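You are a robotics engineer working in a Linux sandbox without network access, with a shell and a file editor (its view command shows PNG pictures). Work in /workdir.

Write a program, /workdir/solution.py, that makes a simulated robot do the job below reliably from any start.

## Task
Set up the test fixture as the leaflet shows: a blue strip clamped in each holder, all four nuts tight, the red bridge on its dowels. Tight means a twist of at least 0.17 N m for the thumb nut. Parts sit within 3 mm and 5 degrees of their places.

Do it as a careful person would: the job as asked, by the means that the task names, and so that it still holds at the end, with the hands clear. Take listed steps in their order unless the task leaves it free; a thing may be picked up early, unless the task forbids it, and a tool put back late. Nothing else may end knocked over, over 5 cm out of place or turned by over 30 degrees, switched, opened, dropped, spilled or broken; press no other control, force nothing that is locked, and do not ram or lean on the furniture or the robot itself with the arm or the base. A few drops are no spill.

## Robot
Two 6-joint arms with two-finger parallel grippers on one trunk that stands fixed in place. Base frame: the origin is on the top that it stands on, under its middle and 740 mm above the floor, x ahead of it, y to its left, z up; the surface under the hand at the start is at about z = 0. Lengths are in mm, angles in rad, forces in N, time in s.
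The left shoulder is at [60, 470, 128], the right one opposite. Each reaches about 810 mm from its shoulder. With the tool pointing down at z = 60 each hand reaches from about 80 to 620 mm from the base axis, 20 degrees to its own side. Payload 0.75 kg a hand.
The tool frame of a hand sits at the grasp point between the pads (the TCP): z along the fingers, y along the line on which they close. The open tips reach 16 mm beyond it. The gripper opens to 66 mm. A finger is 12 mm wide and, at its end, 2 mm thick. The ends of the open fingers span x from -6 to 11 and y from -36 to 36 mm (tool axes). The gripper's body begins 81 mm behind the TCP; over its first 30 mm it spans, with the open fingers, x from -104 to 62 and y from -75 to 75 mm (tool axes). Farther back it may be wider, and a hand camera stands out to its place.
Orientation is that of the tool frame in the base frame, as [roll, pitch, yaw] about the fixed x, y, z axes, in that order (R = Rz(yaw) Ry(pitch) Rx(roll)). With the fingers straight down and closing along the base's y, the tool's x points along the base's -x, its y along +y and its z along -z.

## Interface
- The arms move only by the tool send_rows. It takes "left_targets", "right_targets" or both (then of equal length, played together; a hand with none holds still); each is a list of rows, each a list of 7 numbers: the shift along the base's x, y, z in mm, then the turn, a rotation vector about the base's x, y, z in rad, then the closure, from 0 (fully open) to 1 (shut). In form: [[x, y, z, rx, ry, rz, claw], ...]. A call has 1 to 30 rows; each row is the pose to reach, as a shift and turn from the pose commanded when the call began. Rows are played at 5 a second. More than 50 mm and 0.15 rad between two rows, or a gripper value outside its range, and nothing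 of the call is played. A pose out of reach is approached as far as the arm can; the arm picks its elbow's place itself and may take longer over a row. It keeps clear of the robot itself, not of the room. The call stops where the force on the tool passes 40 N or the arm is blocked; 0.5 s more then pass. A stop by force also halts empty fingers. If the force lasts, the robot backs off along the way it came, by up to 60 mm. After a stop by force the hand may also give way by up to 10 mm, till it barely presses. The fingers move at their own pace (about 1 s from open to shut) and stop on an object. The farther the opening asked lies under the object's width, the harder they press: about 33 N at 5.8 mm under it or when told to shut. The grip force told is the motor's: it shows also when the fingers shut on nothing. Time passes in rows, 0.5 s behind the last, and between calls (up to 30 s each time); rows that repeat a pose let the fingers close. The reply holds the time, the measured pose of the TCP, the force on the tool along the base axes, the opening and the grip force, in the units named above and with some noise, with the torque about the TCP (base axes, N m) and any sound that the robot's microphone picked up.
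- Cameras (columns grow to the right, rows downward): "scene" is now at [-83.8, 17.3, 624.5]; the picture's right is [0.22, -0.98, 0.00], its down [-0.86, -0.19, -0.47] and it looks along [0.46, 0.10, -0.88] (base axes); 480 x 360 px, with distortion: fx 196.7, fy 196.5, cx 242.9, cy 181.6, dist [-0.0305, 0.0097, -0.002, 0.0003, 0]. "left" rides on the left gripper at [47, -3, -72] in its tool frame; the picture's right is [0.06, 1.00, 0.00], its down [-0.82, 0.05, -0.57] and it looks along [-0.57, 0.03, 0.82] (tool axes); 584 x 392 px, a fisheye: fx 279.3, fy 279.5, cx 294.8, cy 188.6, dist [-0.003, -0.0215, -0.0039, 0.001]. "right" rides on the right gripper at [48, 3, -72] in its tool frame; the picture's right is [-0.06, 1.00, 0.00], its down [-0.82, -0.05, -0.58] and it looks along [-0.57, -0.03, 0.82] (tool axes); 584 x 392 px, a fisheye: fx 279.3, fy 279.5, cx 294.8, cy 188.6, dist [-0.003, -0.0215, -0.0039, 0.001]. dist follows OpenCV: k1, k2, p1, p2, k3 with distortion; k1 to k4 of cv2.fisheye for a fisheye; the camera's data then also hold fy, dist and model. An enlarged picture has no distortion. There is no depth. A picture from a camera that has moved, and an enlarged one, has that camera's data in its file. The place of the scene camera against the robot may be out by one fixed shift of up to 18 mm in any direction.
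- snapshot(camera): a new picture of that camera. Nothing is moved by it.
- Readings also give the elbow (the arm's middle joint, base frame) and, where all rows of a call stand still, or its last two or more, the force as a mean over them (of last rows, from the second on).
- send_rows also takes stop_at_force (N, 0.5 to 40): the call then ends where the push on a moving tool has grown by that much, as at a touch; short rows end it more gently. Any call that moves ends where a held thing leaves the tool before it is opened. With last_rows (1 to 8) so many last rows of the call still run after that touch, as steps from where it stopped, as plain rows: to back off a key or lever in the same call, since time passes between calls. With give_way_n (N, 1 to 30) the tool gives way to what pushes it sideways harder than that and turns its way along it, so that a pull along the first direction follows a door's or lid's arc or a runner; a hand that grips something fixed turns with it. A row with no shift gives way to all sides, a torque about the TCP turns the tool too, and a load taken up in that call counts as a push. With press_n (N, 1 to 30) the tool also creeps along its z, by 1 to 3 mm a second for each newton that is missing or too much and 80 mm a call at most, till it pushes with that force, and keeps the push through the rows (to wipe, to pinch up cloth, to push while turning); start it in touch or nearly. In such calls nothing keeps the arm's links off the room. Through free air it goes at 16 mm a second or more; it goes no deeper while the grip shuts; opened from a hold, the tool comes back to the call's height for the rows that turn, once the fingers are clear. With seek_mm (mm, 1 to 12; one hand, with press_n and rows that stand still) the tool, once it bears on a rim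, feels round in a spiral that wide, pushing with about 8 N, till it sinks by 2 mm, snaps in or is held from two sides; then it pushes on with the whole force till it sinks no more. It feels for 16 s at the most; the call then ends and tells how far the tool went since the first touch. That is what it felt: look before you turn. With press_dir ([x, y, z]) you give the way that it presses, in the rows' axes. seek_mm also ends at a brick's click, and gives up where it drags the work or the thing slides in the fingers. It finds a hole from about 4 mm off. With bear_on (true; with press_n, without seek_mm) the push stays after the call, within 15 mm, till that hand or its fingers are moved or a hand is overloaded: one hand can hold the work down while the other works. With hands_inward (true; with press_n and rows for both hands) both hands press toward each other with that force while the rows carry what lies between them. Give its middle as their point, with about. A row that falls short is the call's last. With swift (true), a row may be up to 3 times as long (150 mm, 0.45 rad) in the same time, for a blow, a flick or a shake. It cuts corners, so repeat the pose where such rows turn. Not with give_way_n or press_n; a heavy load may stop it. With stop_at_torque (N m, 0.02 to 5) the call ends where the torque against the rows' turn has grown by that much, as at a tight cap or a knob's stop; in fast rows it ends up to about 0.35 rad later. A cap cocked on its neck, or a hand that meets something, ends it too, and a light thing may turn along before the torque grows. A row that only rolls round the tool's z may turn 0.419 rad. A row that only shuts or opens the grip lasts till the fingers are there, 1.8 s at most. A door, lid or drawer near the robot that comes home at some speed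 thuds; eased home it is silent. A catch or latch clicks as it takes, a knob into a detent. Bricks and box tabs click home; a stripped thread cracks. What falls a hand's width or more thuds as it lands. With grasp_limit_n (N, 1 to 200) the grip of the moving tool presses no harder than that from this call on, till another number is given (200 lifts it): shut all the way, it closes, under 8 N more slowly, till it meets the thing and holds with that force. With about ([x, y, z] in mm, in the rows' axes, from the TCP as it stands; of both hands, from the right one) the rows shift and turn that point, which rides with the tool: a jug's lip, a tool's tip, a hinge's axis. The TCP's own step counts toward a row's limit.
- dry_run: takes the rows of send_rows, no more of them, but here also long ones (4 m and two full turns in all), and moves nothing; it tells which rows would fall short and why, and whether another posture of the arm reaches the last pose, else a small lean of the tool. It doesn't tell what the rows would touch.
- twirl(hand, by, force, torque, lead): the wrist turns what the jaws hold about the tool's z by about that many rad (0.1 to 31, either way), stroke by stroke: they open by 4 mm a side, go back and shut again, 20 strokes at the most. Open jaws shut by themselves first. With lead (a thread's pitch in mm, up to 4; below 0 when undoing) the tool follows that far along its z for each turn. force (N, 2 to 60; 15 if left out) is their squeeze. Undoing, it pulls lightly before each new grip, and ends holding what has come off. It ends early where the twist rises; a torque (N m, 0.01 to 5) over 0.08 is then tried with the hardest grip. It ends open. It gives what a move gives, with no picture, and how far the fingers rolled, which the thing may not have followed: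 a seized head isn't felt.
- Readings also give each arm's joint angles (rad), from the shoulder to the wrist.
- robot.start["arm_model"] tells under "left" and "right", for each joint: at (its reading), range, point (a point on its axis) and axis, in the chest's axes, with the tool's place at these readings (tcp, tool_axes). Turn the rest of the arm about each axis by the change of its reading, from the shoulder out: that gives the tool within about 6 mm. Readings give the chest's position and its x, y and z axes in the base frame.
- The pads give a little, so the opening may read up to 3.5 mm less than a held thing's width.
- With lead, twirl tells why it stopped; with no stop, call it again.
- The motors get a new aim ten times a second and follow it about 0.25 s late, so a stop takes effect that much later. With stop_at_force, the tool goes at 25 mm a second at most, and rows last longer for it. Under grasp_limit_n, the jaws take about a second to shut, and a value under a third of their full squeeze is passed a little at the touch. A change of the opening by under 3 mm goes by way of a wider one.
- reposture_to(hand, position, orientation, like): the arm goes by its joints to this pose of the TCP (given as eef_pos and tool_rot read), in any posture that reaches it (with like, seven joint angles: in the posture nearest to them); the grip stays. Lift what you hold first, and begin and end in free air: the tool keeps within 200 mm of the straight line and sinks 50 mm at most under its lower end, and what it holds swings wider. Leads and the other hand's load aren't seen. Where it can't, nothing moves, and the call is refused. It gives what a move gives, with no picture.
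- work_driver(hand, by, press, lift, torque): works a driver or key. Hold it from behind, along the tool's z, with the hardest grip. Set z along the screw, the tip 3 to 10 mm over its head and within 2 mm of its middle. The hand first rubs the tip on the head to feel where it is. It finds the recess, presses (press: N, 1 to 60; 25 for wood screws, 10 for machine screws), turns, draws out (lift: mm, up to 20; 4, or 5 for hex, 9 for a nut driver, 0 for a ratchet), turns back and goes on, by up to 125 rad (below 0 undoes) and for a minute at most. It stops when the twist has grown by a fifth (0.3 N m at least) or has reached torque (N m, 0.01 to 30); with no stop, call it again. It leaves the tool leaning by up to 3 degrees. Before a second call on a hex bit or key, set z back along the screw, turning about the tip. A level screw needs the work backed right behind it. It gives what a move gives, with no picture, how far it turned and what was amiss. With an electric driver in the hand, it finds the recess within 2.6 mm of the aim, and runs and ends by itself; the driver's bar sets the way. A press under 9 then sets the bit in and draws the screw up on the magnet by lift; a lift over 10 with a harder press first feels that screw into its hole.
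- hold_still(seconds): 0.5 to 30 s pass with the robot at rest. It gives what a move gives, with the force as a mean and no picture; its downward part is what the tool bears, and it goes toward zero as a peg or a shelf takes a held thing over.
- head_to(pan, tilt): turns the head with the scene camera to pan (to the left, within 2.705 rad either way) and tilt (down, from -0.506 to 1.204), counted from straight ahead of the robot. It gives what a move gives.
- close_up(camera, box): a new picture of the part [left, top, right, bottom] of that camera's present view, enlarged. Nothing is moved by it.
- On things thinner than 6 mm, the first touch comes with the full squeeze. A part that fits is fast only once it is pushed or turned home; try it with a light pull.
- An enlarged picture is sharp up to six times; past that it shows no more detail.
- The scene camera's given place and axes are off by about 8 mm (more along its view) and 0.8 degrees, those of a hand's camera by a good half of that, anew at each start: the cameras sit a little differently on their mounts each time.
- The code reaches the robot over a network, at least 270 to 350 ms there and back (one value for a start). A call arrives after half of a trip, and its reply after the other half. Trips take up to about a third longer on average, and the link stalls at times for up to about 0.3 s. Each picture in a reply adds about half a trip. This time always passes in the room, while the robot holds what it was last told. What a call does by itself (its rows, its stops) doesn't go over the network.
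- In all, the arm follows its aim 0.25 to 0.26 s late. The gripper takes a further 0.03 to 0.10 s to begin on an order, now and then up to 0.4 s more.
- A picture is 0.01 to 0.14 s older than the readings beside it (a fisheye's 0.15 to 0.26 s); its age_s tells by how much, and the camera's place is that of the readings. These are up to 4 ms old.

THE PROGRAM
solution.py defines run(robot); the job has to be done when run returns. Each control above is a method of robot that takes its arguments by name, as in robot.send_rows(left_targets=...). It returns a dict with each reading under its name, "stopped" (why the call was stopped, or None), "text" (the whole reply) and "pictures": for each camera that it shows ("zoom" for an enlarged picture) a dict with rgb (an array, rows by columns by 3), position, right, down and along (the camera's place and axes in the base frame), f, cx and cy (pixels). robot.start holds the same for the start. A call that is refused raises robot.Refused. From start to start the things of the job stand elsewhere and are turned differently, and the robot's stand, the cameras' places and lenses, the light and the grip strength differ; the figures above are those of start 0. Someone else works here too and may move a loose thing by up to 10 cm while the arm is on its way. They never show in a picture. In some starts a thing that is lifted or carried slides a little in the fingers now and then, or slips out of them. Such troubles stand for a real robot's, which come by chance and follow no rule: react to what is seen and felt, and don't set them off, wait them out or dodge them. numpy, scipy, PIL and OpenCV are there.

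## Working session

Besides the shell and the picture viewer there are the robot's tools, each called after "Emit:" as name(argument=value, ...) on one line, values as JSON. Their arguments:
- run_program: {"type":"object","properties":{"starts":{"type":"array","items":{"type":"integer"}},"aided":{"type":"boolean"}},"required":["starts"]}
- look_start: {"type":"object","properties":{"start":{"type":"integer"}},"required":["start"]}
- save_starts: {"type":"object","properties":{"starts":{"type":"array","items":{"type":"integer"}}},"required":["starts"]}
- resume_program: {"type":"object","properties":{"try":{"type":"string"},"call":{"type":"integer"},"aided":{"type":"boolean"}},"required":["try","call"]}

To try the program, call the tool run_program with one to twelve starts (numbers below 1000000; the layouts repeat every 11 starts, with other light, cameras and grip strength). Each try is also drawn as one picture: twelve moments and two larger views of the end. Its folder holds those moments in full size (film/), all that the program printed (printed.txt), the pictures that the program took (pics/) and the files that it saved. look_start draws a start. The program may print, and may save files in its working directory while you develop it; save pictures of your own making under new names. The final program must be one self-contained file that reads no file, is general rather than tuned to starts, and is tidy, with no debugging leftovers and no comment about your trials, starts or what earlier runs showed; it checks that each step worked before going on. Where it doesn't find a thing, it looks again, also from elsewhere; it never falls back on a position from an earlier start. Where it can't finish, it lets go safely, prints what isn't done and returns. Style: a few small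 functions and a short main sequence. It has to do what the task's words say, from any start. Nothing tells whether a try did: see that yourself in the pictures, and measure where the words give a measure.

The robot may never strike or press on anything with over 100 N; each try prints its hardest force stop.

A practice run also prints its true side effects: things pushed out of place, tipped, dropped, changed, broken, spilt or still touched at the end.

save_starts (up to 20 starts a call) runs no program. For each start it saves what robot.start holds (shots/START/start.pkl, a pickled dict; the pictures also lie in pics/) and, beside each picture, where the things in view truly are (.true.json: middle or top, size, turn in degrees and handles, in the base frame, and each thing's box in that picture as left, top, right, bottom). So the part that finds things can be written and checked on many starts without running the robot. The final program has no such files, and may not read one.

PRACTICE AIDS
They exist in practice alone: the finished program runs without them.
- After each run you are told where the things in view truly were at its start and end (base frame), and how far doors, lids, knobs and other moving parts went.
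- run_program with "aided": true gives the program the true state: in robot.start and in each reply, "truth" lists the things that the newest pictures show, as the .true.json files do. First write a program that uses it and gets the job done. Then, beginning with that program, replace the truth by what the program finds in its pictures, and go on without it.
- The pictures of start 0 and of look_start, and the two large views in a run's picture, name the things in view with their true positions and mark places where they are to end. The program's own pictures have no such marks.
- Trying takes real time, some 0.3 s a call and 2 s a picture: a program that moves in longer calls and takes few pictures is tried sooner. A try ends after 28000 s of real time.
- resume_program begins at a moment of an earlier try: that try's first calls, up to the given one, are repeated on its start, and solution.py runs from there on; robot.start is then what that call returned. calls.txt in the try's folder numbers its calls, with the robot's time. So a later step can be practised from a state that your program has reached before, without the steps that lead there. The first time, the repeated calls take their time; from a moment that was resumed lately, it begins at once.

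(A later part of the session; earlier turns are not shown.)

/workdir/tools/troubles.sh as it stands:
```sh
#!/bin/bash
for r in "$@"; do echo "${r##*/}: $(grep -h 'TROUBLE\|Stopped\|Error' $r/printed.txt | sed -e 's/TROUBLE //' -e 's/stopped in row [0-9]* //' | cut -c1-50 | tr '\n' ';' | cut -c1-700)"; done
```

Emit:
run_program(starts=[120,121,122,123,124,125,126,127,128,129,130,141])

```text
start 120: the program ran to its end; ended at 1896 s after 1063 calls; force stops 0; side effects: none; picture: runs/030_start120/film.png
truly, at the start (base frame, mm): strip holder middle [15.0, 249.0, 11.0], turned -102.0 degrees; test strip middle [187.0, 279.0, 21.0], turned -126.0 degrees; clamp disc middle [129.0, -156.0, 9.0], turned -100.0 degrees; clamp disc middle [119.0, -215.0, 9.0], turned -100.0 degrees; strip holder middle [8.0, 337.0, 11.0], turned -75.0 degrees; test strip middle [158.0, 239.0, 21.0], turned -126.0 degrees; clamp disc middle [109.0, -274.0, 9.0], turned -100.0 degrees; clamp disc middle [99.0, -334.0, 9.0], turned -100.0 degrees; shadow bridge middle [276.0, -182.0, 23.0], turned -47.0 degrees; thumb nut middle [64.0, -145.0, 12.0], turned -100.0 degrees; thumb nut middle [54.0, -204.0, 12.0], turned -100.0 degrees; thumb nut middle [44.0, -263.0, 12.0], turned -100.0 degrees; thumb nut middle [34.0, -322.0, 12.0], turned -100.0 degrees; strip carton middle [540.0, 560.0, 23.0], turned -83.0 degrees; leaflet middle [403.0, 166.0, 133.0], turned -103.0 degrees; strip rest middle [172.0, 259.0, 10.0], turned -126.0 degrees
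truly, at the end (base frame, mm): strip holder middle [130.0, -7.0, 55.0], turned -90.0 degrees; test strip middle [129.0, 102.0, 40.0], turned -89.0 degrees; clamp disc middle [180.0, 102.0, 46.0], turned -101.0 degrees; clamp disc middle [80.0, 102.0, 46.0], turned -91.0 degrees; strip holder middle [130.0, 102.0, 33.0], turned -90.0 degrees; test strip middle [130.0, -7.0, 62.0], turned -90.0 degrees; clamp disc middle [180.0, -8.0, 68.0], turned -103.0 degrees; clamp disc middle [80.0, -9.0, 68.0], turned -91.0 degrees; shadow bridge middle [130.0, 102.0, 37.0], turned 90.0 degrees; thumb nut middle [180.0, 102.0, 58.0], turned -148.0 degrees; thumb nut middle [80.0, 102.0, 58.0], turned -153.0 degrees; thumb nut middle [180.0, -8.0, 80.0], turned -172.0 degrees; thumb nut middle [80.0, -8.0, 80.0], turned -151.0 degrees; strip rest middle [172.0, 259.0, 10.0], turned -126.0 degrees; leaflet middle [403.0, 166.0, 133.0], turned -103.0 degrees; clamp tray middle [89.0, -239.0, 5.0], turned -101.0 degrees

start 121: the program ran to its end; ended at 826 s after 329 calls; force stops 1, the hardest at 40 N; side effects: none; picture: runs/030_start121/film.png
truly, at the start (base frame, mm): strip holder middle [24.0, 239.0, 11.0], turned -65.0 degrees; test strip middle [177.0, 303.0, 21.0], turned -97.0 degrees; clamp disc middle [80.0, -131.0, 9.0], turned -92.0 degrees; clamp disc middle [79.0, -191.0, 9.0], turned -92.0 degrees; strip holder middle [-8.0, 336.0, 11.0], turned -93.0 degrees; test strip middle [171.0, 253.0, 21.0], turned -97.0 degrees; clamp disc middle [77.0, -251.0, 9.0], turned -92.0 degrees; clamp disc middle [76.0, -311.0, 9.0], turned -92.0 degrees; shadow bridge middle [213.0, -145.0, 23.0], turned -105.0 degrees; thumb nut middle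 [15.0, -129.0, 12.0], turned -92.0 degrees; thumb nut middle [13.0, -189.0, 12.0], turned -92.0 degrees; thumb nut middle [11.0, -249.0, 12.0], turned -92.0 degrees; thumb nut middle [10.0, -309.0, 12.0], turned -92.0 degrees; strip carton middle [540.0, 560.0, 23.0], turned -83.0 degrees; clamp tray middle [46.0, -220.0, 5.0], turned -92.0 degrees; strip rest middle [174.0, 278.0, 10.0], turned -97.0 degrees
truly, at the end (base frame, mm): strip holder middle [130.0, -8.0, 55.0], turned -90.0 degrees; test strip middle [177.0, 303.0, 21.0], turned -97.0 degrees; clamp disc middle [80.0, -131.0, 9.0], turned -92.0 degrees; clamp disc middle [79.0, -191.0, 9.0], turned -92.0 degrees; strip holder middle [130.0, 96.0, 66.0], turned -90.0 degrees; test strip middle [171.0, 253.0, 21.0], turned -97.0 degrees; clamp disc middle [77.0, -251.0, 9.0], turned -92.0 degrees; clamp disc middle [76.0, -311.0, 9.0], turned -92.0 degrees; shadow bridge middle [213.0, -145.0, 23.0], turned -105.0 degrees; thumb nut middle [15.0, -129.0, 12.0], turned -92.0 degrees; thumb nut middle [13.0, -189.0, 12.0], turned -92.0 degrees; thumb nut middle [11.0, -249.0, 12.0], turned -92.0 degrees; thumb nut middle [10.0, -309.0, 12.0], turned -92.0 degrees; strip rest middle [174.0, 278.0, 10.0], turned -97.0 degrees; clamp tray middle [46.0, -220.0, 5.0], turned -92.0 degrees; strip carton middle [540.0, 560.0, 23.0], turned -83.0 degrees

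start 122: the program ran to its end; ended at 1901 s after 998 calls; force stops 0; side effects: none; picture: runs/030_start122/film.png
truly, at the start (base frame, mm): strip holder middle [200.0, -183.0, 11.0], turned 82.0 degrees; test strip middle [63.0, -218.0, 21.0], turned 84.0 degrees; clamp disc middle [192.0, 196.0, 9.0], turned 94.0 degrees; clamp disc middle [188.0, 255.0, 9.0], turned 94.0 degrees; strip holder middle [255.0, -273.0, 11.0], turned 74.0 degrees; test strip middle [68.0, -168.0, 21.0], turned 84.0 degrees; clamp disc middle [184.0, 315.0, 9.0], turned 94.0 degrees; clamp disc middle [180.0, 375.0, 9.0], turned 94.0 degrees; shadow bridge middle [17.0, 239.0, 23.0], turned 123.0 degrees; thumb nut middle [258.0, 200.0, 12.0], turned 94.0 degrees; thumb nut middle [254.0, 260.0, 12.0], turned 94.0 degrees; thumb nut middle [250.0, 320.0, 12.0], turned 94.0 degrees; thumb nut middle [246.0, 379.0, 12.0], turned 94.0 degrees; clamp tray middle [218.0, 287.0, 5.0], turned 94.0 degrees
truly, at the end (base frame, mm): strip holder middle [120.0, 59.0, 55.0], turned 90.0 degrees; test strip middle [120.0, -51.0, 40.0], turned 90.0 degrees; clamp disc middle [70.0, -52.0, 46.0], turned 103.0 degrees; clamp disc middle [170.0, -51.0, 46.0], turned 74.0 degrees; strip holder middle [120.0, -51.0, 33.0], turned 90.0 degrees; test strip middle [120.0, 59.0, 62.0], turned 90.0 degrees; clamp disc middle [70.0, 59.0, 68.0], turned 54.0 degrees; clamp disc middle [170.0, 57.0, 68.0], turned 56.0 degrees; shadow bridge middle [120.0, -52.0, 37.0], turned 90.0 degrees; thumb nut middle [70.0, -52.0, 58.0], turned 23.0 degrees; thumb nut middle [170.0, -52.0, 58.0], turned 27.0 degrees; thumb nut middle [70.0, 58.0, 80.0], turned 8.0 degrees; thumb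 nut middle [170.0, 58.0, 80.0], turned 7.0 degrees; clamp tray middle [218.0, 287.0, 5.0], turned 94.0 degrees; strip rest middle [66.0, -193.0, 10.0], turned 84.0 degrees

start 123: the program ran to its end; ended at 1881 s after 1025 calls; force stops 0; side effects: none; picture: runs/030_start123/film.png
truly, at the start (base frame, mm): strip holder middle [178.0, -186.0, 11.0], turned 89.0 degrees; test strip middle [30.0, -234.0, 21.0], turned 113.0 degrees; clamp disc middle [186.0, 206.0, 9.0], turned 84.0 degrees; clamp disc middle [192.0, 265.0, 9.0], turned 84.0 degrees; strip holder middle [261.0, -269.0, 11.0], turned 86.0 degrees; test strip middle [10.0, -188.0, 21.0], turned 113.0 degrees; clamp disc middle [198.0, 325.0, 9.0], turned 84.0 degrees; clamp disc middle [205.0, 385.0, 9.0], turned 84.0 degrees; shadow bridge middle [-36.0, 119.0, 23.0], turned 71.0 degrees; thumb nut middle [251.0, 199.0, 12.0], turned 84.0 degrees; thumb nut middle [258.0, 258.0, 12.0], turned 84.0 degrees; thumb nut middle [264.0, 318.0, 12.0], turned 84.0 degrees; thumb nut middle [270.0, 378.0, 12.0], turned 84.0 degrees; clamp tray middle [227.0, 292.0, 5.0], turned 84.0 degrees
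truly, at the end (base frame, mm): strip holder middle [120.0, 58.0, 55.0], turned 90.0 degrees; test strip middle [120.0, -52.0, 40.0], turned 90.0 degrees; clamp disc middle [70.0, -53.0, 46.0], turned 60.0 degrees; clamp disc middle [170.0, -52.0, 46.0], turned 63.0 degrees; strip holder middle [120.0, -52.0, 33.0], turned 90.0 degrees; test strip middle [120.0, 58.0, 62.0], turned 89.0 degrees; clamp disc middle [70.0, 58.0, 68.0], turned 43.0 degrees; clamp disc middle [170.0, 59.0, 68.0], turned 40.0 degrees; shadow bridge middle [120.0, -52.0, 37.0], turned 90.0 degrees; thumb nut middle [70.0, -52.0, 58.0], turned 13.0 degrees; thumb nut middle [170.0, -52.0, 58.0], turned 16.0 degrees; thumb nut middle [70.0, 58.0, 80.0], turned -7.0 degrees; thumb nut middle [170.0, 58.0, 80.0], turned -9.0 degrees; clamp tray middle [227.0, 292.0, 5.0], turned 84.0 degrees; strip rest middle [20.0, -211.0, 10.0], turned 113.0 degrees

start 124: the program ran to its end; ended at 1809 s after 1052 calls; force stops 0; side effects: none; picture: runs/030_start124/film.png
truly, at the start (base frame, mm): strip holder middle [10.0, 230.0, 11.0], turned -69.0 degrees; test strip middle [232.0, 276.0, 21.0], turned -115.0 degrees; clamp disc middle [67.0, -143.0, 9.0], turned -72.0 degrees; clamp disc middle [86.0, -200.0, 9.0], turned -72.0 degrees; strip holder middle [18.0, 319.0, 11.0], turned -74.0 degrees; test strip middle [211.0, 230.0, 21.0], turned -115.0 degrees; clamp disc middle [104.0, -257.0, 9.0], turned -72.0 degrees; clamp disc middle [123.0, -314.0, 9.0], turned -72.0 degrees; shadow bridge middle [256.0, -154.0, 23.0], turned -77.0 degrees; thumb nut middle [5.0, -163.0, 12.0], turned -72.0 degrees; thumb nut middle [23.0, -220.0, 12.0], turned -72.0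 degrees; thumb nut middle [42.0, -277.0, 12.0], turned -72.0 degrees; thumb nut middle [60.0, -334.0, 12.0], turned -72.0 degrees; strip carton middle [540.0, 560.0, 23.0], turned -83.0 degrees; strip rest middle [221.0, 253.0, 10.0], turned -115.0 degrees; leaflet middle [434.0, 92.0, 133.0], turned -94.0 degrees
truly, at the end (base frame, mm): strip holder middle [130.0, -8.0, 55.0], turned -90.0 degrees; test strip middle [130.0, 101.0, 40.0], turned -90.0 degrees; clamp disc middle [181.0, 102.0, 46.0], turned -85.0 degrees; clamp disc middle [80.0, 103.0, 46.0], turned -70.0 degrees; strip holder middle [131.0, 101.0, 33.0], turned -90.0 degrees; test strip middle [129.0, -8.0, 62.0], turned -91.0 degrees; clamp disc middle [180.0, -9.0, 68.0], turned -77.0 degrees; clamp disc middle [80.0, -8.0, 68.0], turned -55.0 degrees; shadow bridge middle [130.0, 102.0, 37.0], turned -90.0 degrees; thumb nut middle [180.0, 102.0, 58.0], turned -127.0 degrees; thumb nut middle [80.0, 102.0, 58.0], turned -118.0 degrees; thumb nut middle [180.0, -8.0, 80.0], turned -129.0 degrees; thumb nut middle [80.0, -8.0, 80.0], turned -95.0 degrees; strip rest middle [221.0, 253.0, 10.0], turned -115.0 degrees; clamp tray middle [65.0, -238.0, 5.0], turned -72.0 degrees; leaflet middle [434.0, 92.0, 133.0], turned -94.0 degrees

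start 125: the program ran to its end; ended at 2009 s after 1107 calls; force stops 0; side effects: none; picture: runs/030_start125/film.png
truly, at the start (base frame, mm): strip holder middle [46.0, 222.0, 11.0], turned -80.0 degrees; test strip middle [233.0, 303.0, 21.0], turned -91.0 degrees; clamp disc middle [113.0, -145.0, 9.0], turned -95.0 degrees; clamp disc middle [108.0, -205.0, 9.0], turned -95.0 degrees; strip holder middle [73.0, 308.0, 11.0], turned -92.0 degrees; test strip middle [233.0, 253.0, 21.0], turned -91.0 degrees; clamp disc middle [103.0, -265.0, 9.0], turned -95.0 degrees; clamp disc middle [98.0, -324.0, 9.0], turned -95.0 degrees; shadow bridge middle [262.0, -155.0, 23.0], turned -95.0 degrees; thumb nut middle [47.0, -140.0, 12.0], turned -95.0 degrees; thumb nut middle [42.0, -199.0, 12.0], turned -95.0 degrees; thumb nut middle [38.0, -259.0, 12.0], turned -95.0 degrees; thumb nut middle [33.0, -319.0, 12.0], turned -95.0 degrees; strip carton middle [540.0, 560.0, 23.0], turned -83.0 degrees; strip rest middle [233.0, 278.0, 10.0], turned -91.0 degrees
truly, at the end (base frame, mm): strip holder middle [130.0, -8.0, 55.0], turned -89.0 degrees; test strip middle [129.0, 103.0, 40.0], turned -90.0 degrees; clamp disc middle [180.0, 102.0, 46.0], turned -96.0 degrees; clamp disc middle [80.0, 103.0, 46.0], turned -84.0 degrees; strip holder middle [130.0, 102.0, 33.0], turned -90.0 degrees; test strip middle [130.0, -8.0, 62.0], turned -90.0 degrees; clamp disc middle [180.0, -7.0, 68.0], turned -95.0 degrees; clamp disc middle [80.0, -8.0, 68.0], turned -85.0 degrees; shadow bridge middle [130.0, 102.0, 37.0], turned -90.0 degrees; thumb nut middle [180.0, 102.0, 58.0], turned -156.0 degrees; thumb nut middle [80.0, 102.0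, 58.0], turned -145.0 degrees; thumb nut middle [180.0, -8.0, 80.0], turned -156.0 degrees; thumb nut middle [80.0, -8.0, 80.0], turned -148.0 degrees; strip rest middle [233.0, 278.0, 10.0], turned -91.0 degrees; clamp tray middle [74.0, -232.0, 5.0], turned -95.0 degrees; strip carton middle [540.0, 560.0, 23.0], turned -83.0 degrees

start 126: the program ran to its end; ended at 1997 s after 1142 calls; force stops 0; side effects: none; picture: runs/030_start126/film.png
truly, at the start (base frame, mm): strip holder middle [76.0, 223.0, 11.0], turned -59.0 degrees; test strip middle [270.0, 318.0, 21.0], turned -112.0 degrees; clamp disc middle [115.0, -139.0, 9.0], turned -96.0 degrees; clamp disc middle [109.0, -199.0, 9.0], turned -96.0 degrees; strip holder middle [71.0, 344.0, 11.0], turned -77.0 degrees; test strip middle [251.0, 272.0, 21.0], turned -112.0 degrees; clamp disc middle [103.0, -258.0, 9.0], turned -96.0 degrees; clamp disc middle [97.0, -318.0, 9.0], turned -96.0 degrees; shadow bridge middle [194.0, -219.0, 23.0], turned -92.0 degrees; thumb nut middle [50.0, -132.0, 12.0], turned -96.0 degrees; thumb nut middle [44.0, -192.0, 12.0], turned -96.0 degrees; thumb nut middle [38.0, -252.0, 12.0], turned -96.0 degrees; thumb nut middle [32.0, -312.0, 12.0], turned -96.0 degrees; strip rest middle [260.0, 295.0, 10.0], turned -112.0 degrees; strip carton middle [540.0, 560.0, 23.0], turned -83.0 degrees; leaflet middle [371.0, -47.0, 133.0], turned -96.0 degrees
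truly, at the end (base frame, mm): strip holder middle [130.0, -8.0, 55.0], turned -90.0 degrees; test strip middle [131.0, 102.0, 40.0], turned -90.0 degrees; clamp disc middle [180.0, 103.0, 46.0], turned -96.0 degrees; clamp disc middle [80.0, 101.0, 46.0], turned -85.0 degrees; strip holder middle [130.0, 102.0, 33.0], turned -90.0 degrees; test strip middle [130.0, -8.0, 62.0], turned -90.0 degrees; clamp disc middle [180.0, -7.0, 68.0], turned -94.0 degrees; clamp disc middle [80.0, -8.0, 68.0], turned -80.0 degrees; shadow bridge middle [130.0, 102.0, 37.0], turned -90.0 degrees; thumb nut middle [180.0, 102.0, 58.0], turned -147.0 degrees; thumb nut middle [80.0, 102.0, 58.0], turned -139.0 degrees; thumb nut middle [180.0, -8.0, 80.0], turned -151.0 degrees; thumb nut middle [80.0, -8.0, 80.0], turned -144.0 degrees; strip rest middle [260.0, 295.0, 10.0], turned -112.0 degrees; clamp tray middle [75.0, -225.0, 5.0], turned -96.0 degrees; strip carton middle [540.0, 560.0, 23.0], turned -83.0 degrees

start 127: the program ran to its end; ended at 1896 s after 1084 calls; force stops 0; side effects: none; picture: runs/030_start127/film.png
truly, at the start (base frame, mm): strip holder middle [-6.0, 250.0, 11.0], turned -98.0 degrees; test strip middle [213.0, 339.0, 21.0], turned -102.0 degrees; clamp disc middle [81.0, -144.0, 9.0], turned -93.0 degrees; clamp disc middle [77.0, -204.0, 9.0], turned -93.0 degrees; strip holder middle [36.0, 353.0, 11.0], turned -82.0 degrees; test strip middle [202.0, 290.0, 21.0], turned -102.0 degrees; clamp disc middle [74.0, -264.0, 9.0], turned -93.0 degrees; clamp disc middle [71.0, -323.0, 9.0], turned -93.0 degrees; shadow bridge middle [197.0, -170.0, 23.0], turned -61.0 degrees; thumb nut middle [15.0, -140.0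, 12.0], turned -93.0 degrees; thumb nut middle [11.0, -200.0, 12.0], turned -93.0 degrees; thumb nut middle [8.0, -260.0, 12.0], turned -93.0 degrees; thumb nut middle [5.0, -320.0, 12.0], turned -93.0 degrees; strip carton middle [540.0, 560.0, 23.0], turned -83.0 degrees; strip rest middle [207.0, 314.0, 10.0], turned -102.0 degrees; clamp tray middle [44.0, -232.0, 5.0], turned -93.0 degrees
truly, at the end (base frame, mm): strip holder middle [130.0, -8.0, 55.0], turned -90.0 degrees; test strip middle [129.0, 101.0, 40.0], turned -90.0 degrees; clamp disc middle [180.0, 103.0, 46.0], turned -101.0 degrees; clamp disc middle [80.0, 101.0, 46.0], turned -90.0 degrees; strip holder middle [129.0, 102.0, 33.0], turned -90.0 degrees; test strip middle [130.0, -7.0, 62.0], turned -90.0 degrees; clamp disc middle [181.0, -8.0, 68.0], turned -116.0 degrees; clamp disc middle [80.0, -9.0, 68.0], turned -88.0 degrees; shadow bridge middle [130.0, 102.0, 37.0], turned -90.0 degrees; thumb nut middle [180.0, 102.0, 58.0], turned -150.0 degrees; thumb nut middle [80.0, 102.0, 58.0], turned -143.0 degrees; thumb nut middle [180.0, -8.0, 80.0], turned -156.0 degrees; thumb nut middle [80.0, -8.0, 80.0], turned -148.0 degrees; strip rest middle [207.0, 315.0, 10.0], turned -102.0 degrees; clamp tray middle [41.0, -231.0, 5.0], turned -93.0 degrees; strip carton middle [540.0, 560.0, 23.0], turned -83.0 degrees

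start 128: the program ran to its end; ended at 1946 s after 1102 calls; force stops 0; side effects: none; picture: runs/030_start128/film.png
truly, at the start (base frame, mm): strip holder middle [68.0, 234.0, 11.0], turned -65.0 degrees; test strip middle [247.0, 287.0, 21.0], turned -85.0 degrees; clamp disc middle [104.0, -129.0, 9.0], turned -97.0 degrees; clamp disc middle [97.0, -188.0, 9.0], turned -97.0 degrees; strip holder middle [75.0, 331.0, 11.0], turned -74.0 degrees; test strip middle [252.0, 237.0, 21.0], turned -85.0 degrees; clamp disc middle [89.0, -248.0, 9.0], turned -97.0 degrees; clamp disc middle [82.0, -307.0, 9.0], turned -97.0 degrees; shadow bridge middle [248.0, -201.0, 23.0], turned -86.0 degrees; thumb nut middle [38.0, -121.0, 12.0], turned -97.0 degrees; thumb nut middle [31.0, -180.0, 12.0], turned -97.0 degrees; thumb nut middle [24.0, -240.0, 12.0], turned -97.0 degrees; thumb nut middle [17.0, -300.0, 12.0], turned -97.0 degrees; strip carton middle [540.0, 560.0, 23.0], turned -83.0 degrees; strip rest middle [249.0, 262.0, 10.0], turned -85.0 degrees; clamp tray middle [61.0, -214.0, 5.0], turned -97.0 degrees
truly, at the end (base frame, mm): strip holder middle [129.0, -8.0, 55.0], turned -90.0 degrees; test strip middle [129.0, 103.0, 40.0], turned -90.0 degrees; clamp disc middle [180.0, 103.0, 46.0], turned -102.0 degrees; clamp disc middle [80.0, 102.0, 46.0], turned -90.0 degrees; strip holder middle [129.0, 103.0, 33.0], turned -90.0 degrees; test strip middle [129.0, -8.0, 62.0], turned -90.0 degrees; clamp disc middle [180.0, -7.0, 68.0], turned -104.0 degrees; clamp disc middle [80.0, -9.0, 68.0], turned -127.0 degrees; shadow bridge middle [130.0, 102.0, 37.0], turned -90.0 degrees; thumb nut middle [180.0, 102.0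, 58.0], turned -151.0 degrees; thumb nut middle [80.0, 102.0, 58.0], turned -145.0 degrees; thumb nut middle [180.0, -8.0, 80.0], turned -156.0 degrees; thumb nut middle [80.0, -8.0, 80.0], turned -150.0 degrees; strip rest middle [249.0, 262.0, 10.0], turned -85.0 degrees; clamp tray middle [61.0, -214.0, 5.0], turned -97.0 degrees; strip carton middle [540.0, 560.0, 23.0], turned -83.0 degrees

start 129: the program ran to its end; ended at 1739 s after 964 calls; force stops 0; side effects: none; picture: runs/030_start129/film.png
truly, at the start (base frame, mm): strip holder middle [205.0, -198.0, 11.0], turned 75.0 degrees; test strip middle [-13.0, -260.0, 21.0], turned 104.0 degrees; clamp disc middle [184.0, 193.0, 9.0], turned 83.0 degrees; clamp disc middle [191.0, 253.0, 9.0], turned 83.0 degrees; strip holder middle [223.0, -300.0, 11.0], turned 68.0 degrees; test strip middle [-25.0, -212.0, 21.0], turned 104.0 degrees; clamp disc middle [199.0, 312.0, 9.0], turned 83.0 degrees; clamp disc middle [206.0, 372.0, 9.0], turned 83.0 degrees; shadow bridge middle [-27.0, 116.0, 23.0], turned 106.0 degrees; thumb nut middle [249.0, 185.0, 12.0], turned 83.0 degrees; thumb nut middle [257.0, 244.0, 12.0], turned 83.0 degrees; thumb nut middle [264.0, 304.0, 12.0], turned 83.0 degrees; thumb nut middle [272.0, 364.0, 12.0], turned 83.0 degrees; clamp tray middle [227.0, 278.0, 5.0], turned 83.0 degrees
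truly, at the end (base frame, mm): strip holder middle [121.0, 59.0, 55.0], turned 90.0 degrees; test strip middle [121.0, -53.0, 40.0], turned 90.0 degrees; clamp disc middle [71.0, -52.0, 46.0], turned 92.0 degrees; clamp disc middle [170.0, -52.0, 46.0], turned 60.0 degrees; strip holder middle [120.0, -52.0, 33.0], turned 90.0 degrees; test strip middle [121.0, 58.0, 62.0], turned 90.0 degrees; clamp disc middle [70.0, 59.0, 68.0], turned 41.0 degrees; clamp disc middle [170.0, 59.0, 68.0], turned 38.0 degrees; shadow bridge middle [120.0, -52.0, 37.0], turned 90.0 degrees; thumb nut middle [70.0, -52.0, 58.0], turned 6.0 degrees; thumb nut middle [170.0, -52.0, 58.0], turned 12.0 degrees; thumb nut middle [70.0, 58.0, 80.0], turned -8.0 degrees; thumb nut middle [170.0, 58.0, 80.0], turned -23.0 degrees; clamp tray middle [227.0, 278.0, 5.0], turned 83.0 degrees; strip rest middle [-19.0, -236.0, 10.0], turned 104.0 degrees

start 130: the program ran to its end; ended at 1938 s after 1067 calls; force stops 0; side effects: none; picture: runs/030_start130/film.png
truly, at the start (base frame, mm): strip holder middle [15.0, 227.0, 11.0], turned -105.0 degrees; test strip middle [174.0, 298.0, 21.0], turned -97.0 degrees; clamp disc middle [78.0, -170.0, 9.0], turned -97.0 degrees; clamp disc middle [71.0, -230.0, 9.0], turned -97.0 degrees; strip holder middle [9.0, 316.0, 11.0], turned -93.0 degrees; test strip middle [168.0, 248.0, 21.0], turned -97.0 degrees; clamp disc middle [64.0, -289.0, 9.0], turned -97.0 degrees; clamp disc middle [57.0, -349.0, 9.0], turned -97.0 degrees; shadow bridge middle [167.0, -151.0, 23.0], turned -81.0 degrees; thumb nut middle [13.0, -162.0, 12.0], turned -97.0 degrees; thumb nut middle [6.0, -222.0, 12.0], turned -97.0 degrees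; thumb nut middle [-1.0, -282.0, 12.0], turned -97.0 degrees; thumb nut middle [-9.0, -341.0, 12.0], turned -97.0 degrees; strip rest middle [171.0, 273.0, 10.0], turned -97.0 degrees; strip carton middle [540.0, 560.0, 23.0], turned -83.0 degrees; leaflet middle [430.0, 155.0, 133.0], turned -95.0 degrees
truly, at the end (base frame, mm): strip holder middle [131.0, -7.0, 55.0], turned -90.0 degrees; test strip middle [130.0, 103.0, 40.0], turned -90.0 degrees; clamp disc middle [180.0, 103.0, 46.0], turned -107.0 degrees; clamp disc middle [80.0, 102.0, 46.0], turned -98.0 degrees; strip holder middle [131.0, 103.0, 33.0], turned -90.0 degrees; test strip middle [130.0, -7.0, 62.0], turned -90.0 degrees; clamp disc middle [180.0, -8.0, 68.0], turned -114.0 degrees; clamp disc middle [80.0, -8.0, 68.0], turned -152.0 degrees; shadow bridge middle [130.0, 102.0, 37.0], turned -90.0 degrees; thumb nut middle [180.0, 102.0, 58.0], turned -147.0 degrees; thumb nut middle [80.0, 102.0, 58.0], turned -144.0 degrees; thumb nut middle [180.0, -8.0, 80.0], turned -156.0 degrees; thumb nut middle [80.0, -8.0, 80.0], turned -159.0 degrees; strip rest middle [171.0, 273.0, 10.0], turned -97.0 degrees; leaflet middle [430.0, 155.0, 133.0], turned -95.0 degrees; clamp tray middle [39.0, -257.0, 5.0], turned -96.0 degrees

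start 141: the program ran to its end; ended at 1842 s after 1111 calls; force stops 0; side effects: none; picture: runs/030_start141/film.png
truly, at the start (base frame, mm): strip holder middle [15.0, 227.0, 11.0], turned -105.0 degrees; test strip middle [174.0, 298.0, 21.0], turned -97.0 degrees; clamp disc middle [78.0, -170.0, 9.0], turned -97.0 degrees; clamp disc middle [71.0, -230.0, 9.0], turned -97.0 degrees; strip holder middle [9.0, 316.0, 11.0], turned -93.0 degrees; test strip middle [168.0, 248.0, 21.0], turned -97.0 degrees; clamp disc middle [64.0, -289.0, 9.0], turned -97.0 degrees; clamp disc middle [57.0, -349.0, 9.0], turned -97.0 degrees; shadow bridge middle [167.0, -151.0, 23.0], turned -81.0 degrees; thumb nut middle [13.0, -162.0, 12.0], turned -97.0 degrees; thumb nut middle [6.0, -222.0, 12.0], turned -97.0 degrees; thumb nut middle [-2.0, -282.0, 12.0], turned -97.0 degrees; thumb nut middle [-9.0, -341.0, 12.0], turned -97.0 degrees; strip carton middle [540.0, 560.0, 23.0], turned -83.0 degrees; leaflet middle [430.0, 155.0, 133.0], turned -95.0 degrees; strip rest middle [171.0, 273.0, 10.0], turned -97.0 degrees
truly, at the end (base frame, mm): strip holder middle [131.0, -9.0, 55.0], turned -90.0 degrees; test strip middle [130.0, 103.0, 40.0], turned -91.0 degrees; clamp disc middle [180.0, 103.0, 46.0], turned -107.0 degrees; clamp disc middle [80.0, 102.0, 46.0], turned -97.0 degrees; strip holder middle [130.0, 103.0, 33.0], turned -90.0 degrees; test strip middle [131.0, -9.0, 62.0], turned -90.0 degrees; clamp disc middle [180.0, -8.0, 68.0], turned -113.0 degrees; clamp disc middle [81.0, -8.0, 68.0], turned -154.0 degrees; shadow bridge middle [130.0, 102.0, 37.0], turned -90.0 degrees; thumb nut middle [180.0, 102.0, 58.0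], turned -158.0 degrees; thumb nut middle [80.0, 102.0, 58.0], turned -153.0 degrees; thumb nut middle [180.0, -8.0, 80.0], turned -169.0 degrees; thumb nut middle [80.0, -8.0, 80.0], turned -173.0 degrees; strip rest middle [171.0, 273.0, 10.0], turned -97.0 degrees; leaflet middle [430.0, 155.0, 133.0], turned -95.0 degrees; clamp tray middle [36.0, -256.0, 5.0], turned -97.0 degrees
```

```bash
cd /workdir; tools/troubles.sh runs/030_*; grep -n "=====\|TROUBLE" runs/030_start121/printed.txt | cut -c1-150
```

```text
030_start120: #93 the strip holder cannot be taken as it lies;#405 (right hand): the held thing left the tool; t;
030_start121: #82 (left hand): the force on the tool passed its ;#144 the strip holder cannot be taken as it lies;#168 (left hand): the held thing left the tool; th;#171 the strip holder does not sit in its place;#203 no strip holder is to be seen;#228 no strip holder is to be seen;#253 no strip holder is to be seen;#278 no strip holder is to be seen;#303 no strip holder is to be seen;#328 no strip holder is to be seen;Stopped: no strip holder is to be seen. Not done: ;
030_start122: #71 the strip holder is not where it was;#188 the strip does not sit in its place;
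030_start123: #63 the strip holder is not where it was;#181 the strip does not sit in its place;
030_start124: #101 the strip holder cannot be taken as it lies;
030_start125: #96 the strip holder cannot be taken as it lies;
030_start126: #19 the strip holder is not where it was;#124 the strip holder cannot be taken as it lies;#167 the strip holder cannot be taken as it lies;#294 the strip does not sit in its place;
030_start127: #110 the strip holder cannot be taken as it lies;#153 the strip holder cannot be taken as it lies;
030_start128: #97 the strip holder cannot be taken as it lies;#190 (left hand): the held thing left the tool; th;#318 the clamp disc is not where it was;
030_start129: 
030_start130: #91 the strip holder cannot be taken as it lies;
030_start141: #100 the strip holder cannot be taken as it lies;
5:===== #2 t0 install strip holder
89:===== #56 t97 install strip holder
121:TROUBLE #82 stopped in row 1 (left hand): the force on the tool passed its limit at 40 N (the readings are from after the stop); the commanded pos
137:===== #96 t149 install strip holder
196:TROUBLE #144 the strip holder cannot be taken as it lies
197:===== #144 t209 install strip holder
234:TROUBLE #168 stopped in row 1 (left hand): the held thing left the tool; the commanded pose is now the measured one
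240:TROUBLE #171 the strip holder does not sit in its place
241:===== #171 t257 install strip holder
294:TROUBLE #203 no strip holder is to be seen
295:===== #203 t365 install strip holder
333:TROUBLE #228 no strip holder is to be seen
334:===== #228 t454 install strip holder
372:TROUBLE #253 no strip holder is to be seen
373:===== #253 t545 install strip holder
409:TROUBLE #278 no strip holder is to be seen
410:===== #278 t631 install strip holder
451:TROUBLE #303 no strip holder is to be seen
452:===== #303 t719 install strip holder
492:TROUBLE #328 no strip holder is to be seen
```

View /workdir/runs/030_start121/film.png

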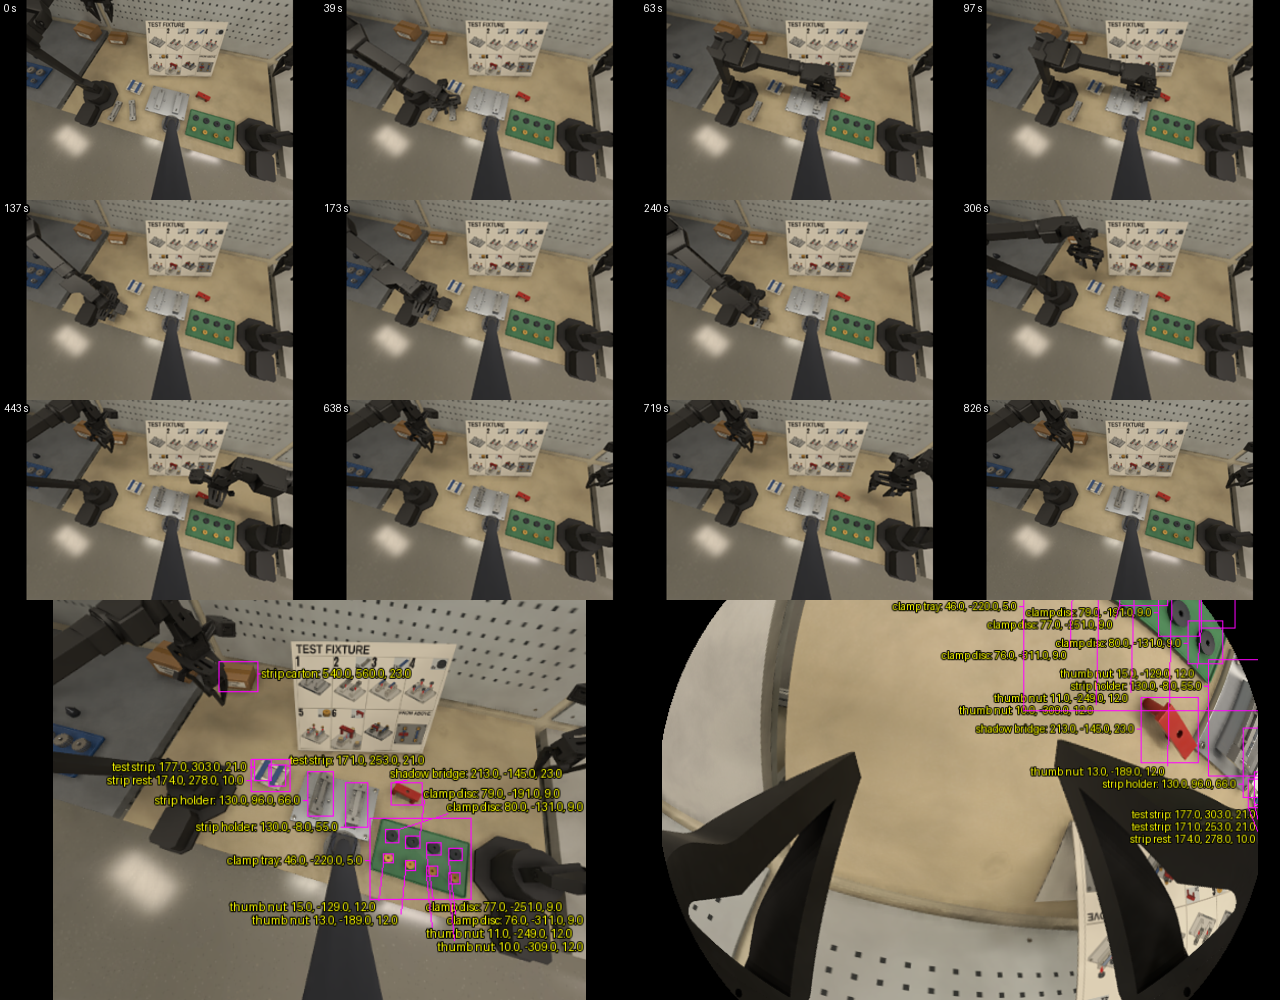

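```bash
cd /workdir && sed -n 105,137p runs/030_start121/printed.txt | cut -c1-210; echo ...; sed -n 215,294p runs/030_start121/printed.txt | cut -c1-190
```

```text
  #72 dry every row is in reach
  #73 t109 rise l [ 0.1 -0.2 26.2] -> [140.9 -16.2 134. ] [ 1.7  0.3 -0. ] F [0.3, -3.5, -6.0] -0.02 gap 59.5 
  #74 t113 move l [-139.4  326.9   -2.1] -> [ -1.7 310.8 149.6] [ -2.4  -0.2 -93.1] F [-3.1, -5.9, 1.1] 0.02 gap 59.5 
  #75 t115 move l [ -0.2   3.2 -52.3] -> [ -1.8 315.5  98.8] [ -0.6  -0.2 -93. ] F [0.2, 0.1, 5.0] 0.06 gap 59.5 
  #76 close_up left
      fit find strip holder score 0.72 size 1974 d [-0.59 -0.35  1.69 -1.17 -0.36  1.27] at [ -2.23 330.55  -0.41]
    ident strip holder score 0.72 at [ -2.23 330.55  -0.41] -3
  #77 t119 move l [ -1.8  -2.5 -40.2] -> [ -2.6 311.7  58. ] [  0.1   0.2 -92.5] F [0.1, -0.4, 4.9] 0.07 gap 59.5 
  #78 close_up left
      fit find strip holder score 0.72 size 2150 d [-0.23 -0.71 -0.35 -0.38 -0.11  0.84] at [ -1.45 331.84  -0.76]
    ident strip holder score 0.72 at [ -1.45 331.84  -0.76] -3
  #79 t122 move l [ -0.2   2.4 -17.8] -> [ -2.4 313.7  40.7] [  0.4  -0.  -93.6] F [-0.5, -0.4, 4.6] 0.02 gap 59.5 
  #80 t123 step_down l [-0.3  0.1 -6. ] -> [ -3.1 314.1  34.7] [  0.1  -0.1 -93.4] F [0.1, 0.7, 5.4] -0.1 gap 59.5 
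  #81 t125 step_down l [ 0.4 -0.1 -5.1] -> [ -3.2 313.3  33. ] [ -0.1  -0.2 -94.2] F [3.4, 7.2, 32.0] -0.27 gap 59.3 
  > come_down 2 calls [-0.45 -0.68  4.74 -0.23  0.14 -1.02]
  #82 t126 grip l [0. 0. 0.] -> [ -4.3 312.2  33.3] [ -0.3  -0.5 -94.1] F [-3.9, -6.1, -2.7] 0.01 gap 54.2 stopped in row 1 (left hand): the force on the tool passed its limit at 40 N (the readings are from aft
TROUBLE #82 stopped in row 1 (left hand): the force on the tool passed its limit at 40 N (the readings are from after the stop); the commanded pose is now the measured one
  #83 t128 rise l [  1.3  -1.5 115.7] -> [ -2.9 314.7 142.5] [  0.    0.8 -94.3] F [-1.1, -0.7, -11.4] -0.02 gap 51.4 
  #84 t130 move l [ 0.4 -0.8 -1.5] -> [ -2.7 313.  143.6] [ -0.1  -0.  -92.9] F [-0.4, -2.5, -5.1] 0.04 gap 51.4 
  #85 t132 move l [ -0.7   2.  -95.3] -> [ -3.8 313.7  52.8] [ -0.1  -1.  -93.2] F [-0.4, 0.1, 1.2] 0.05 gap 51.4 
  #86 t134 step_down l [ 0.8  0.4 -3. ] -> [ -3.5 313.5  50.1] [ -0.1  -1.2 -93.2] F [-1.9, -1.2, 2.0] 0.12 gap 51.4 
  #87 t135 step_down l [ 0.6  0.5 -3. ] -> [ -3.5 311.8  48.1] [  0.   -1.3 -93.9] F [-1.2, -0.6, 6.3] -0.02 gap 51.4 
  #88 t137 step_down l [ 0.5  1.5 -3. ] -> [ -2.3 313.3  44.9] [  0.3  -0.8 -92.8] F [0.2, -1.0, 4.1] 0.03 gap 51.4 
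  #89 t138 step_down l [-0.1  0.5 -3. ] -> [ -2.4 313.1  42.4] [  0.3  -0.7 -92.9] F [-0.7, -1.1, 5.2] 0.05 gap 51.4 
  #90 t140 step_down l [-0.   0.7 -3. ] -> [ -2.1 314.5  38.6] [  0.4  -0.6 -93.3] F [0.7, -2.0, 3.7] 0.08 gap 51.4 
  #91 t141 step_down l [-0.3 -0.2 -3. ] -> [ -2.4 314.2  35.9] [  0.3  -0.7 -93.3] F [1.4, -1.8, 3.4] 0.03 gap 51.4 
  #92 t142 step_down l [-0.1  0.  -3. ] -> [ -2.2 314.6  34.2] [  0.4  -0.7 -93.3] F [0.4, 0.6, 9.9] 0.06 gap 51.4 
  #93 t144 step_down l [-0.3 -0.2 -3. ] -> [ -2.4 313.6  33.5] [  0.   -0.8 -93.7] F [4.2, 8.7, 30.9] -0.08 gap 51.4 
  #94 t145 lower l [0. 0. 6.] -> [ -1.7 315.6  33.8] [  0.   -0.3 -92.7] F [0.2, -1.2, -4.1] 0.02 gap 51.4 
  > lower 9 calls [ 0.63  1.58  5.48 -0.3  -0.01  0.52]
  #95 t146 grip l [0. 0. 0.] -> [ -1.3 316.2  33.9] [  0.1  -0.1 -93. ] F [-0.3, -3.1, -1.6] -0.03 gap 60.0 
  #96 t149 move l [ 0.9 -0.8 55. ] -> [ -1.3 317.7  85.2] [  0.3   0.3 -93.1] F [-0.7, -1.0, -7.0] 0.03 gap 60.0 
===== #96 t149 install strip holder
...
  #156 close_up left
      fit find strip holder score 0.77 size 1566 d [-0.32 -0.06  0.67  0.18 -0.61 -0.79] at [-25.89 278.74  -0.6 ]
    ident strip holder score 0.77 at [-25.89 278.74  -0.6 ] 0
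  #157 t234 move l [  0.2   0.1 -17.6] -> [-23.3 278.1  31.3] [-0.1  0.1  0.4] F [-1.2, -0.6, 5.1] -0.03 gap 50.7 
  #158 t235 step_down l [ 0.3  0.5 -6. ] -> [-23.1 279.2  25.4] [ 0.1 -0.   0.5] F [0.3, -0.3, 6.1] 0.04 gap 50.7 
  #159 t236 step_down l [ 0.2 -0.3 -5.2] -> [-23.1 278.9  20.4] [ 0.1 -0.   0.5] F [-0.2, -0.1, 5.2] 0.08 gap 50.7 
  #160 t238 step_down l [ 0.2 -0.1 -1.2] -> [-23.4 278.6  19. ] [ 0.1 -0.1  0.5] F [-0.5, 1.2, 4.0] 0.09 gap 50.7 
  > come_down 3 calls [-0.46 -0.1   0.07  0.1  -0.07  0.15]
  #161 t240 grip l [0. 0. 0.] -> [-22.1 277.9  18.5] [-0.1 -0.2  0.6] F [3.0, 5.2, 7.2] 0.01 gap 35.8 
  #162 t241 pick l [-3.  -6.8  7.9] -> [-22.7 277.4  20.2] [-0.4  0.1 -0. ] F [-1.7, -3.1, -12.4] -0.05 gap 35.8 
  #163 t243 rise l [  1.5  -1.6 119.3] -> [-23.8 275.5 137.5] [-0.1 -0.2 -0.1] F [-1.6, -1.2, -12.0] -0.02 gap 35.8 
  #164 t246 move l [ 160.8 -175.9   -7. ] -> [136.5  96.3 131.3] [-0.6  1.   0.5] F [-2.8, 10.5, -7.4] -0.03 gap 35.8 
  #165 t248 move l [  2.5  -0.3 -20.2] -> [140.2  93.3 114.8] [-0.5  0.2 -0. ] F [0.4, -0.6, -0.1] 0.06 gap 35.8 
  #166 close_up left
      fit learn_place base plate score 0.71 size 1989 d [ 0.35 -0.81  0.55  0.12  0.2  -0.01] at [136.53  43.16   0.55]
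      fit <genexpr> strip holder score 0.76 size 1670 d [-0.58  1.21  0.2   0.16  0.16 -0.2 ] at [136.18  94.93  94.9 ]
      fit <genexpr> strip holder score 0.76 size 1670 d [-0.58  1.21  0.2   0.16  0.16 -0.2 ] at [136.18  94.93  94.9 ]
  #167 t252 move l [ -0.2   1.  -19.4] -> [139.2  93.9  97.9] [-0.7 -0.4  0. ] F [0.1, -0.4, 4.7] -0.02 gap 9.1 
  #168 t253 step_down l [ 0.3  0.8 -6. ] -> [139.4  94.3  97.3] [-0.6 -0.4  0. ] F [-0.6, 2.8, -1.8] 0.01 gap 0.0 stopped in row 1 (left hand): the held thing left the tool; the commanded po
TROUBLE #168 stopped in row 1 (left hand): the held thing left the tool; the commanded pose is now the measured one
  #169 t255 grip l [0. 0. 0.] -> [139.4  94.2  97.4] [-0.6 -0.4  0. ] F [0.2, 1.0, -1.0] -0.01 gap 50.1 
  #170 t257 move l [ 0.5 -0.1 55.1] -> [139.1  93.8 145.2] [ 0.5 -0.2 -0.3] F [0.1, -2.9, -6.9] 0.03 gap 50.1 
  #171 close_up left
      fit learn_place base plate score 0.66 size 3242 d [-0.27 -0.19 -0.18  0.21  0.06 -0.09] at [135.92  43.79  -0.18]
      fit inspect strip holder score 0.32 size 1100 d [ 2.71  3.48 -8.35 -0.33 -1.68  1.37] at [138.88  99.45  13.65]
TROUBLE #171 the strip holder does not sit in its place
===== #171 t257 install strip holder
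  #172 t263 move l [118.7 310.5  76.7] -> [258.9 397.7 228.4] [ -2.    0.7 -22.5] F [-0.2, 0.2, -4.9] 0.03 gap 50.1 
  #173 close_up scene
  #174 close_up scene
  #175 close_up scene
  #176 t274 move l [-125.6 -192.   -38.8] -> [131.7 213.3 190.2] [ -0.5  -0.1 -85.8] F [-1.2, 6.2, -2.2] 0.06 gap 50.1 
  #177 close_up left
      fit find strip holder score 0.27 size 462 d [ 1.02  1.64  2.98 -1.31 -1.89 -0.97] at [98.02 40.64  4.98]
      fit find strip holder score 0.21 size 455 d [-0.08 -3.95  3.18  7.78  0.57 -0.16] at [146.92  21.05  21.18]
      fit find strip holder score 0.40 size 342 d [-0.35  9.94 16.16 25.77 -0.23  0.07] at [129.65  34.94  34.16]
      fit find strip holder score 0.30 size 1623 d [ 5.99  0.84 -2.48  1.74 -7.29  3.23] at [164.99 222.84  39.52]
      fit find strip holder score 0.27 size 1672 d [ -0.63   2.81 -15.88   1.77  -3.44   6.22] at [153.37 222.81  48.12]
  #178 t284 move l [  7.6 -83.7  -1. ] -> [140.2 130.1 190.2] [  0.   -0.5 -86.4] F [-0.5, 9.7, -3.8] -0.01 gap 50.1 
  #179 t286 move l [-110.1   -1.6   -0.2] -> [ 30.7 128.8 188.1] [  0.5   0.8 -85.7] F [1.1, 5.1, -4.6] 0.01 gap 50.1 
  #180 close_up left
      fit find strip holder score 0.19 size 972 d [-5.41  2.37  5.38  5.74 -0.5  -2.58] at [-5.41 18.37 47.38]
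  #181 t294 move l [109.2   1.4  -0. ] -> [137.5 128.3 190.1] [  0.3   0.3 -85.7] F [-0.4, 2.3, 0.0] 0.04 gap 50.1 
  #182 t297 move l [-76.7  70.7   0.7] -> [ 61.4 197.  189.1] [  0.9  -0.6 -17.5] F [0.0, -9.1, 1.3] -0.03 gap 50.1 
  #183 close_up left
      fit find strip holder score 0.44 size 277 d [-0.8   0.36  2.73 -0.92  1.03  0.57] at [140.2   96.36   4.73]
    ident strip holder score 0.44 at [140.2   96.36   4.73] -1
  #184 t306 move l [138.   56.    0.9] -> [198.5 255.1 191. ] [-0.   0.1  0.3] F [-3.3, 3.2, -3.0] -0.03 gap 50.1 
  #185 close_up left
      fit find strip holder score 0.24 size 1748 d [-4.48 -0.27  4.94 -3.08 -0.32 -4.48] at [170.52 218.73  46.94]
      fit find strip holder score 0.25 size 1780 d [ 4.88 -1.35  6.23 -3.86  0.61  5.75] at [167.88 218.65  48.23]
      fit find strip holder score 0.24 size 1746 d [  1.15   2.5  -16.71  -4.51   0.17   2.91] at [170.15 218.5   47.29]
  #186 t315 move l [ 58.8 147.5  29.5] -> [259.9 395.5 218. ] [ -0.9   0.9 -22.8] F [0.8, -0.8, -5.7] 0.03 gap 50.1 
  #187 t317 grip r [0. 0. 0.] -> [ 264.4 -378.   272.2] [-0.5  0.7  0.1] F [-0.1, 0.5, -0.2] 0.0 gap 65.8 
  #188 t321 move r [-83.2 372.  -97.2] -> [179.6  -8.2 170.9] [-0.4  0.4 39.8] F [-3.1, -14.3, -4.4] 0.0 gap 65.8 
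  #189 close_up right
      fit learn_mount fingers score 0.53 size 717 d [-0.03 -2.57  6.18  0.03 -0.29 -0.07] at [179.57 -10.77 177.08]
      fit learn_place base plate score 0.67 size 3961 d [-6.05  3.46 -1.28 -0.22  0.17 -0.06] at [130.13  47.43  -1.28]
  #190 t326 move r [ 11.   16.2 -12.1] -> [196.6   4.  159.8] [  1.4  -0.5 126.1] F [-3.6, -11.1, -1.8] -0.02 gap 65.8 
  #191 close_up right
      fit learn_mount fingers score 0.52 size 717 d [-0.58  0.52 -0.02  0.17  0.11 -0.03] at [196.05   4.53 159.78]
      fit learn_place base plate score 0.66 size 3176 d [-1.34  1.2   1.54  0.49  0.65 -0.18] at [134.85  45.17   1.54]
  #192 t332 move r [-35.5   9.4  -9.3] -> [164.2  14.  150.6] [-1.7 -0.3  0.3] F [-2.3, -6.0, 0.1] 0.02 gap 65.8 
  #193 close_up right
      fit learn_mount fingers score 0.51 size 717 d [-0.68 -0.19  0.09  0.04 -0.01 -0.03] at [163.57  13.82 150.7 ]
      fit learn_place base plate score 0.59 size 4699 d [ 0.48 -0.03  0.12  0.3  -0.31  0.  ] at [136.66  43.94   0.12]
  #194 t336 move r [ -33.2 -224.5   39.8] -> [ 128.5 -206.9  191.5] [ 1.1  0.7 85.7] F [1.9, 9.5, 0.8] 0.0 gap 65.8 
  #195 close_up right
  #196 t344 move r [11.1 77.  -1.6] -> [ 139.6 -134.5  189.9] [ 0.   0.1 86.4] F [-2.2, -9.4, -3.9] 0.02 gap 65.8 
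  #197 t346 move r [-109.6    3.7    0.1] -> [  30.7 -128.9  187.8] [-0.4  0.3 86.2] F [0.5, -5.5, -3.3] -0.03 gap 65.8 
  #198 close_up right
      fit find strip holder score 0.18 size 1384 d [ 5.2   2.61 -6.97  5.29 -4.71  3.09] at [ 166.2  -146.39   -4.97]
      fit find strip holder score 0.24 size 999 d [-0.13  4.04 -5.48  2.37  1.31 -0.45] at [ 10.87 -45.96  36.52]
      fit find strip holder score 0.38 size 950 d [ -4.38 -23.78   2.65  10.1    0.97   0.47] at [135.62  70.22  44.65]
  #199 t354 move r [109.3   0.8  -0. ] -> [ 139.4 -129.2  189.5] [-0.1  0.1 85.9] F [-1.7, -2.9, 0.4] -0.02 gap 65.8 
  #200 t357 move r [-79.  -71.4   0.6] -> [  60.6 -196.   190.3] [-0.7 -0.7 17.3] F [0.7, 9.3, 2.2] 0.0 gap 65.8 
  #201 close_up right
  #202 t365 move r [139.9 -52.9  -0.3] -> [ 198.9 -254.2  191.2] [-0.4 -0.  -0.4] F [-2.7, -3.5, -1.3] 0.0 gap 65.8 
  #203 close_up right
TROUBLE #203 no strip holder is to be seen
```

```bash
cd /workdir && ls runs/030_start121/ | grep fit | tr '\n' ' '; cat tools/mont.py | head -20
```

```text
fit_0002.jpg fit_0003.jpg fit_0007.jpg fit_0009.jpg fit_0011.jpg fit_0017.jpg fit_0019.jpg fit_0027.jpg fit_0031.jpg fit_0056.jpg fit_0076.jpg fit_0078.jpg fit_0099.jpg fit_0123.jpg fit_0125.jpg fit_0147.jpg fit_0154.jpg fit_0156.jpg fit_0166.jpg fit_0171.jpg fit_0177.jpg fit_0180.jpg fit_0183.jpg fit_0185.jpg fit_0189.jpg fit_0191.jpg fit_0193.jpg fit_0198.jpg fit_0209.jpg fit_0212.jpg fit_0215.jpg fit_0217.jpg fit_0223.jpg fit_0234.jpg fit_0240.jpg fit_0242.jpg fit_0248.jpg fit_0259.jpg fit_0267.jpg fit_0273.jpg fit_0284.jpg fit_0287.jpg fit_0290.jpg fit_0292.jpg fit_0298.jpg fit_0301.jpg fit_0309.jpg fit_0312.jpg fit_0315.jpg fit_0317.jpg fit_0323.jpg fit_0326.jpg import sys, cv2, numpy as np, os
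def mont(files, out, cols=3, scale=1.0, label=True):
    ims=[cv2.imread(f) if isinstance(f,str) else f for f in files]
    ims=[cv2.resize(i,None,fx=scale,fy=scale,interpolation=cv2.INTER_CUBIC if scale>1 else cv2.INTER_AREA) for i in ims]
    h=max(i.shape[0] for i in ims); w=max(i.shape[1] for i in ims)
    rows=(len(ims)+cols-1)//cols
    M=np.zeros((rows*h,cols*w,3),np.uint8)
    for k,i in enumerate(ims):
        r,c=divmod(k,cols)
        if label and isinstance(files[k],str):
            cv2.putText(i,os.path.basename(files[k])[:-4],(3,14),0,0.5,(0,255,255),1)
        M[r*h:r*h+i.shape[0],c*w:c*w+i.shape[1]]=i
    cv2.imwrite(out,M)
if __name__=='__main__':
    mont(sys.argv[4:],sys.argv[1],int(sys.argv[2]),float(sys.argv[3]))
```

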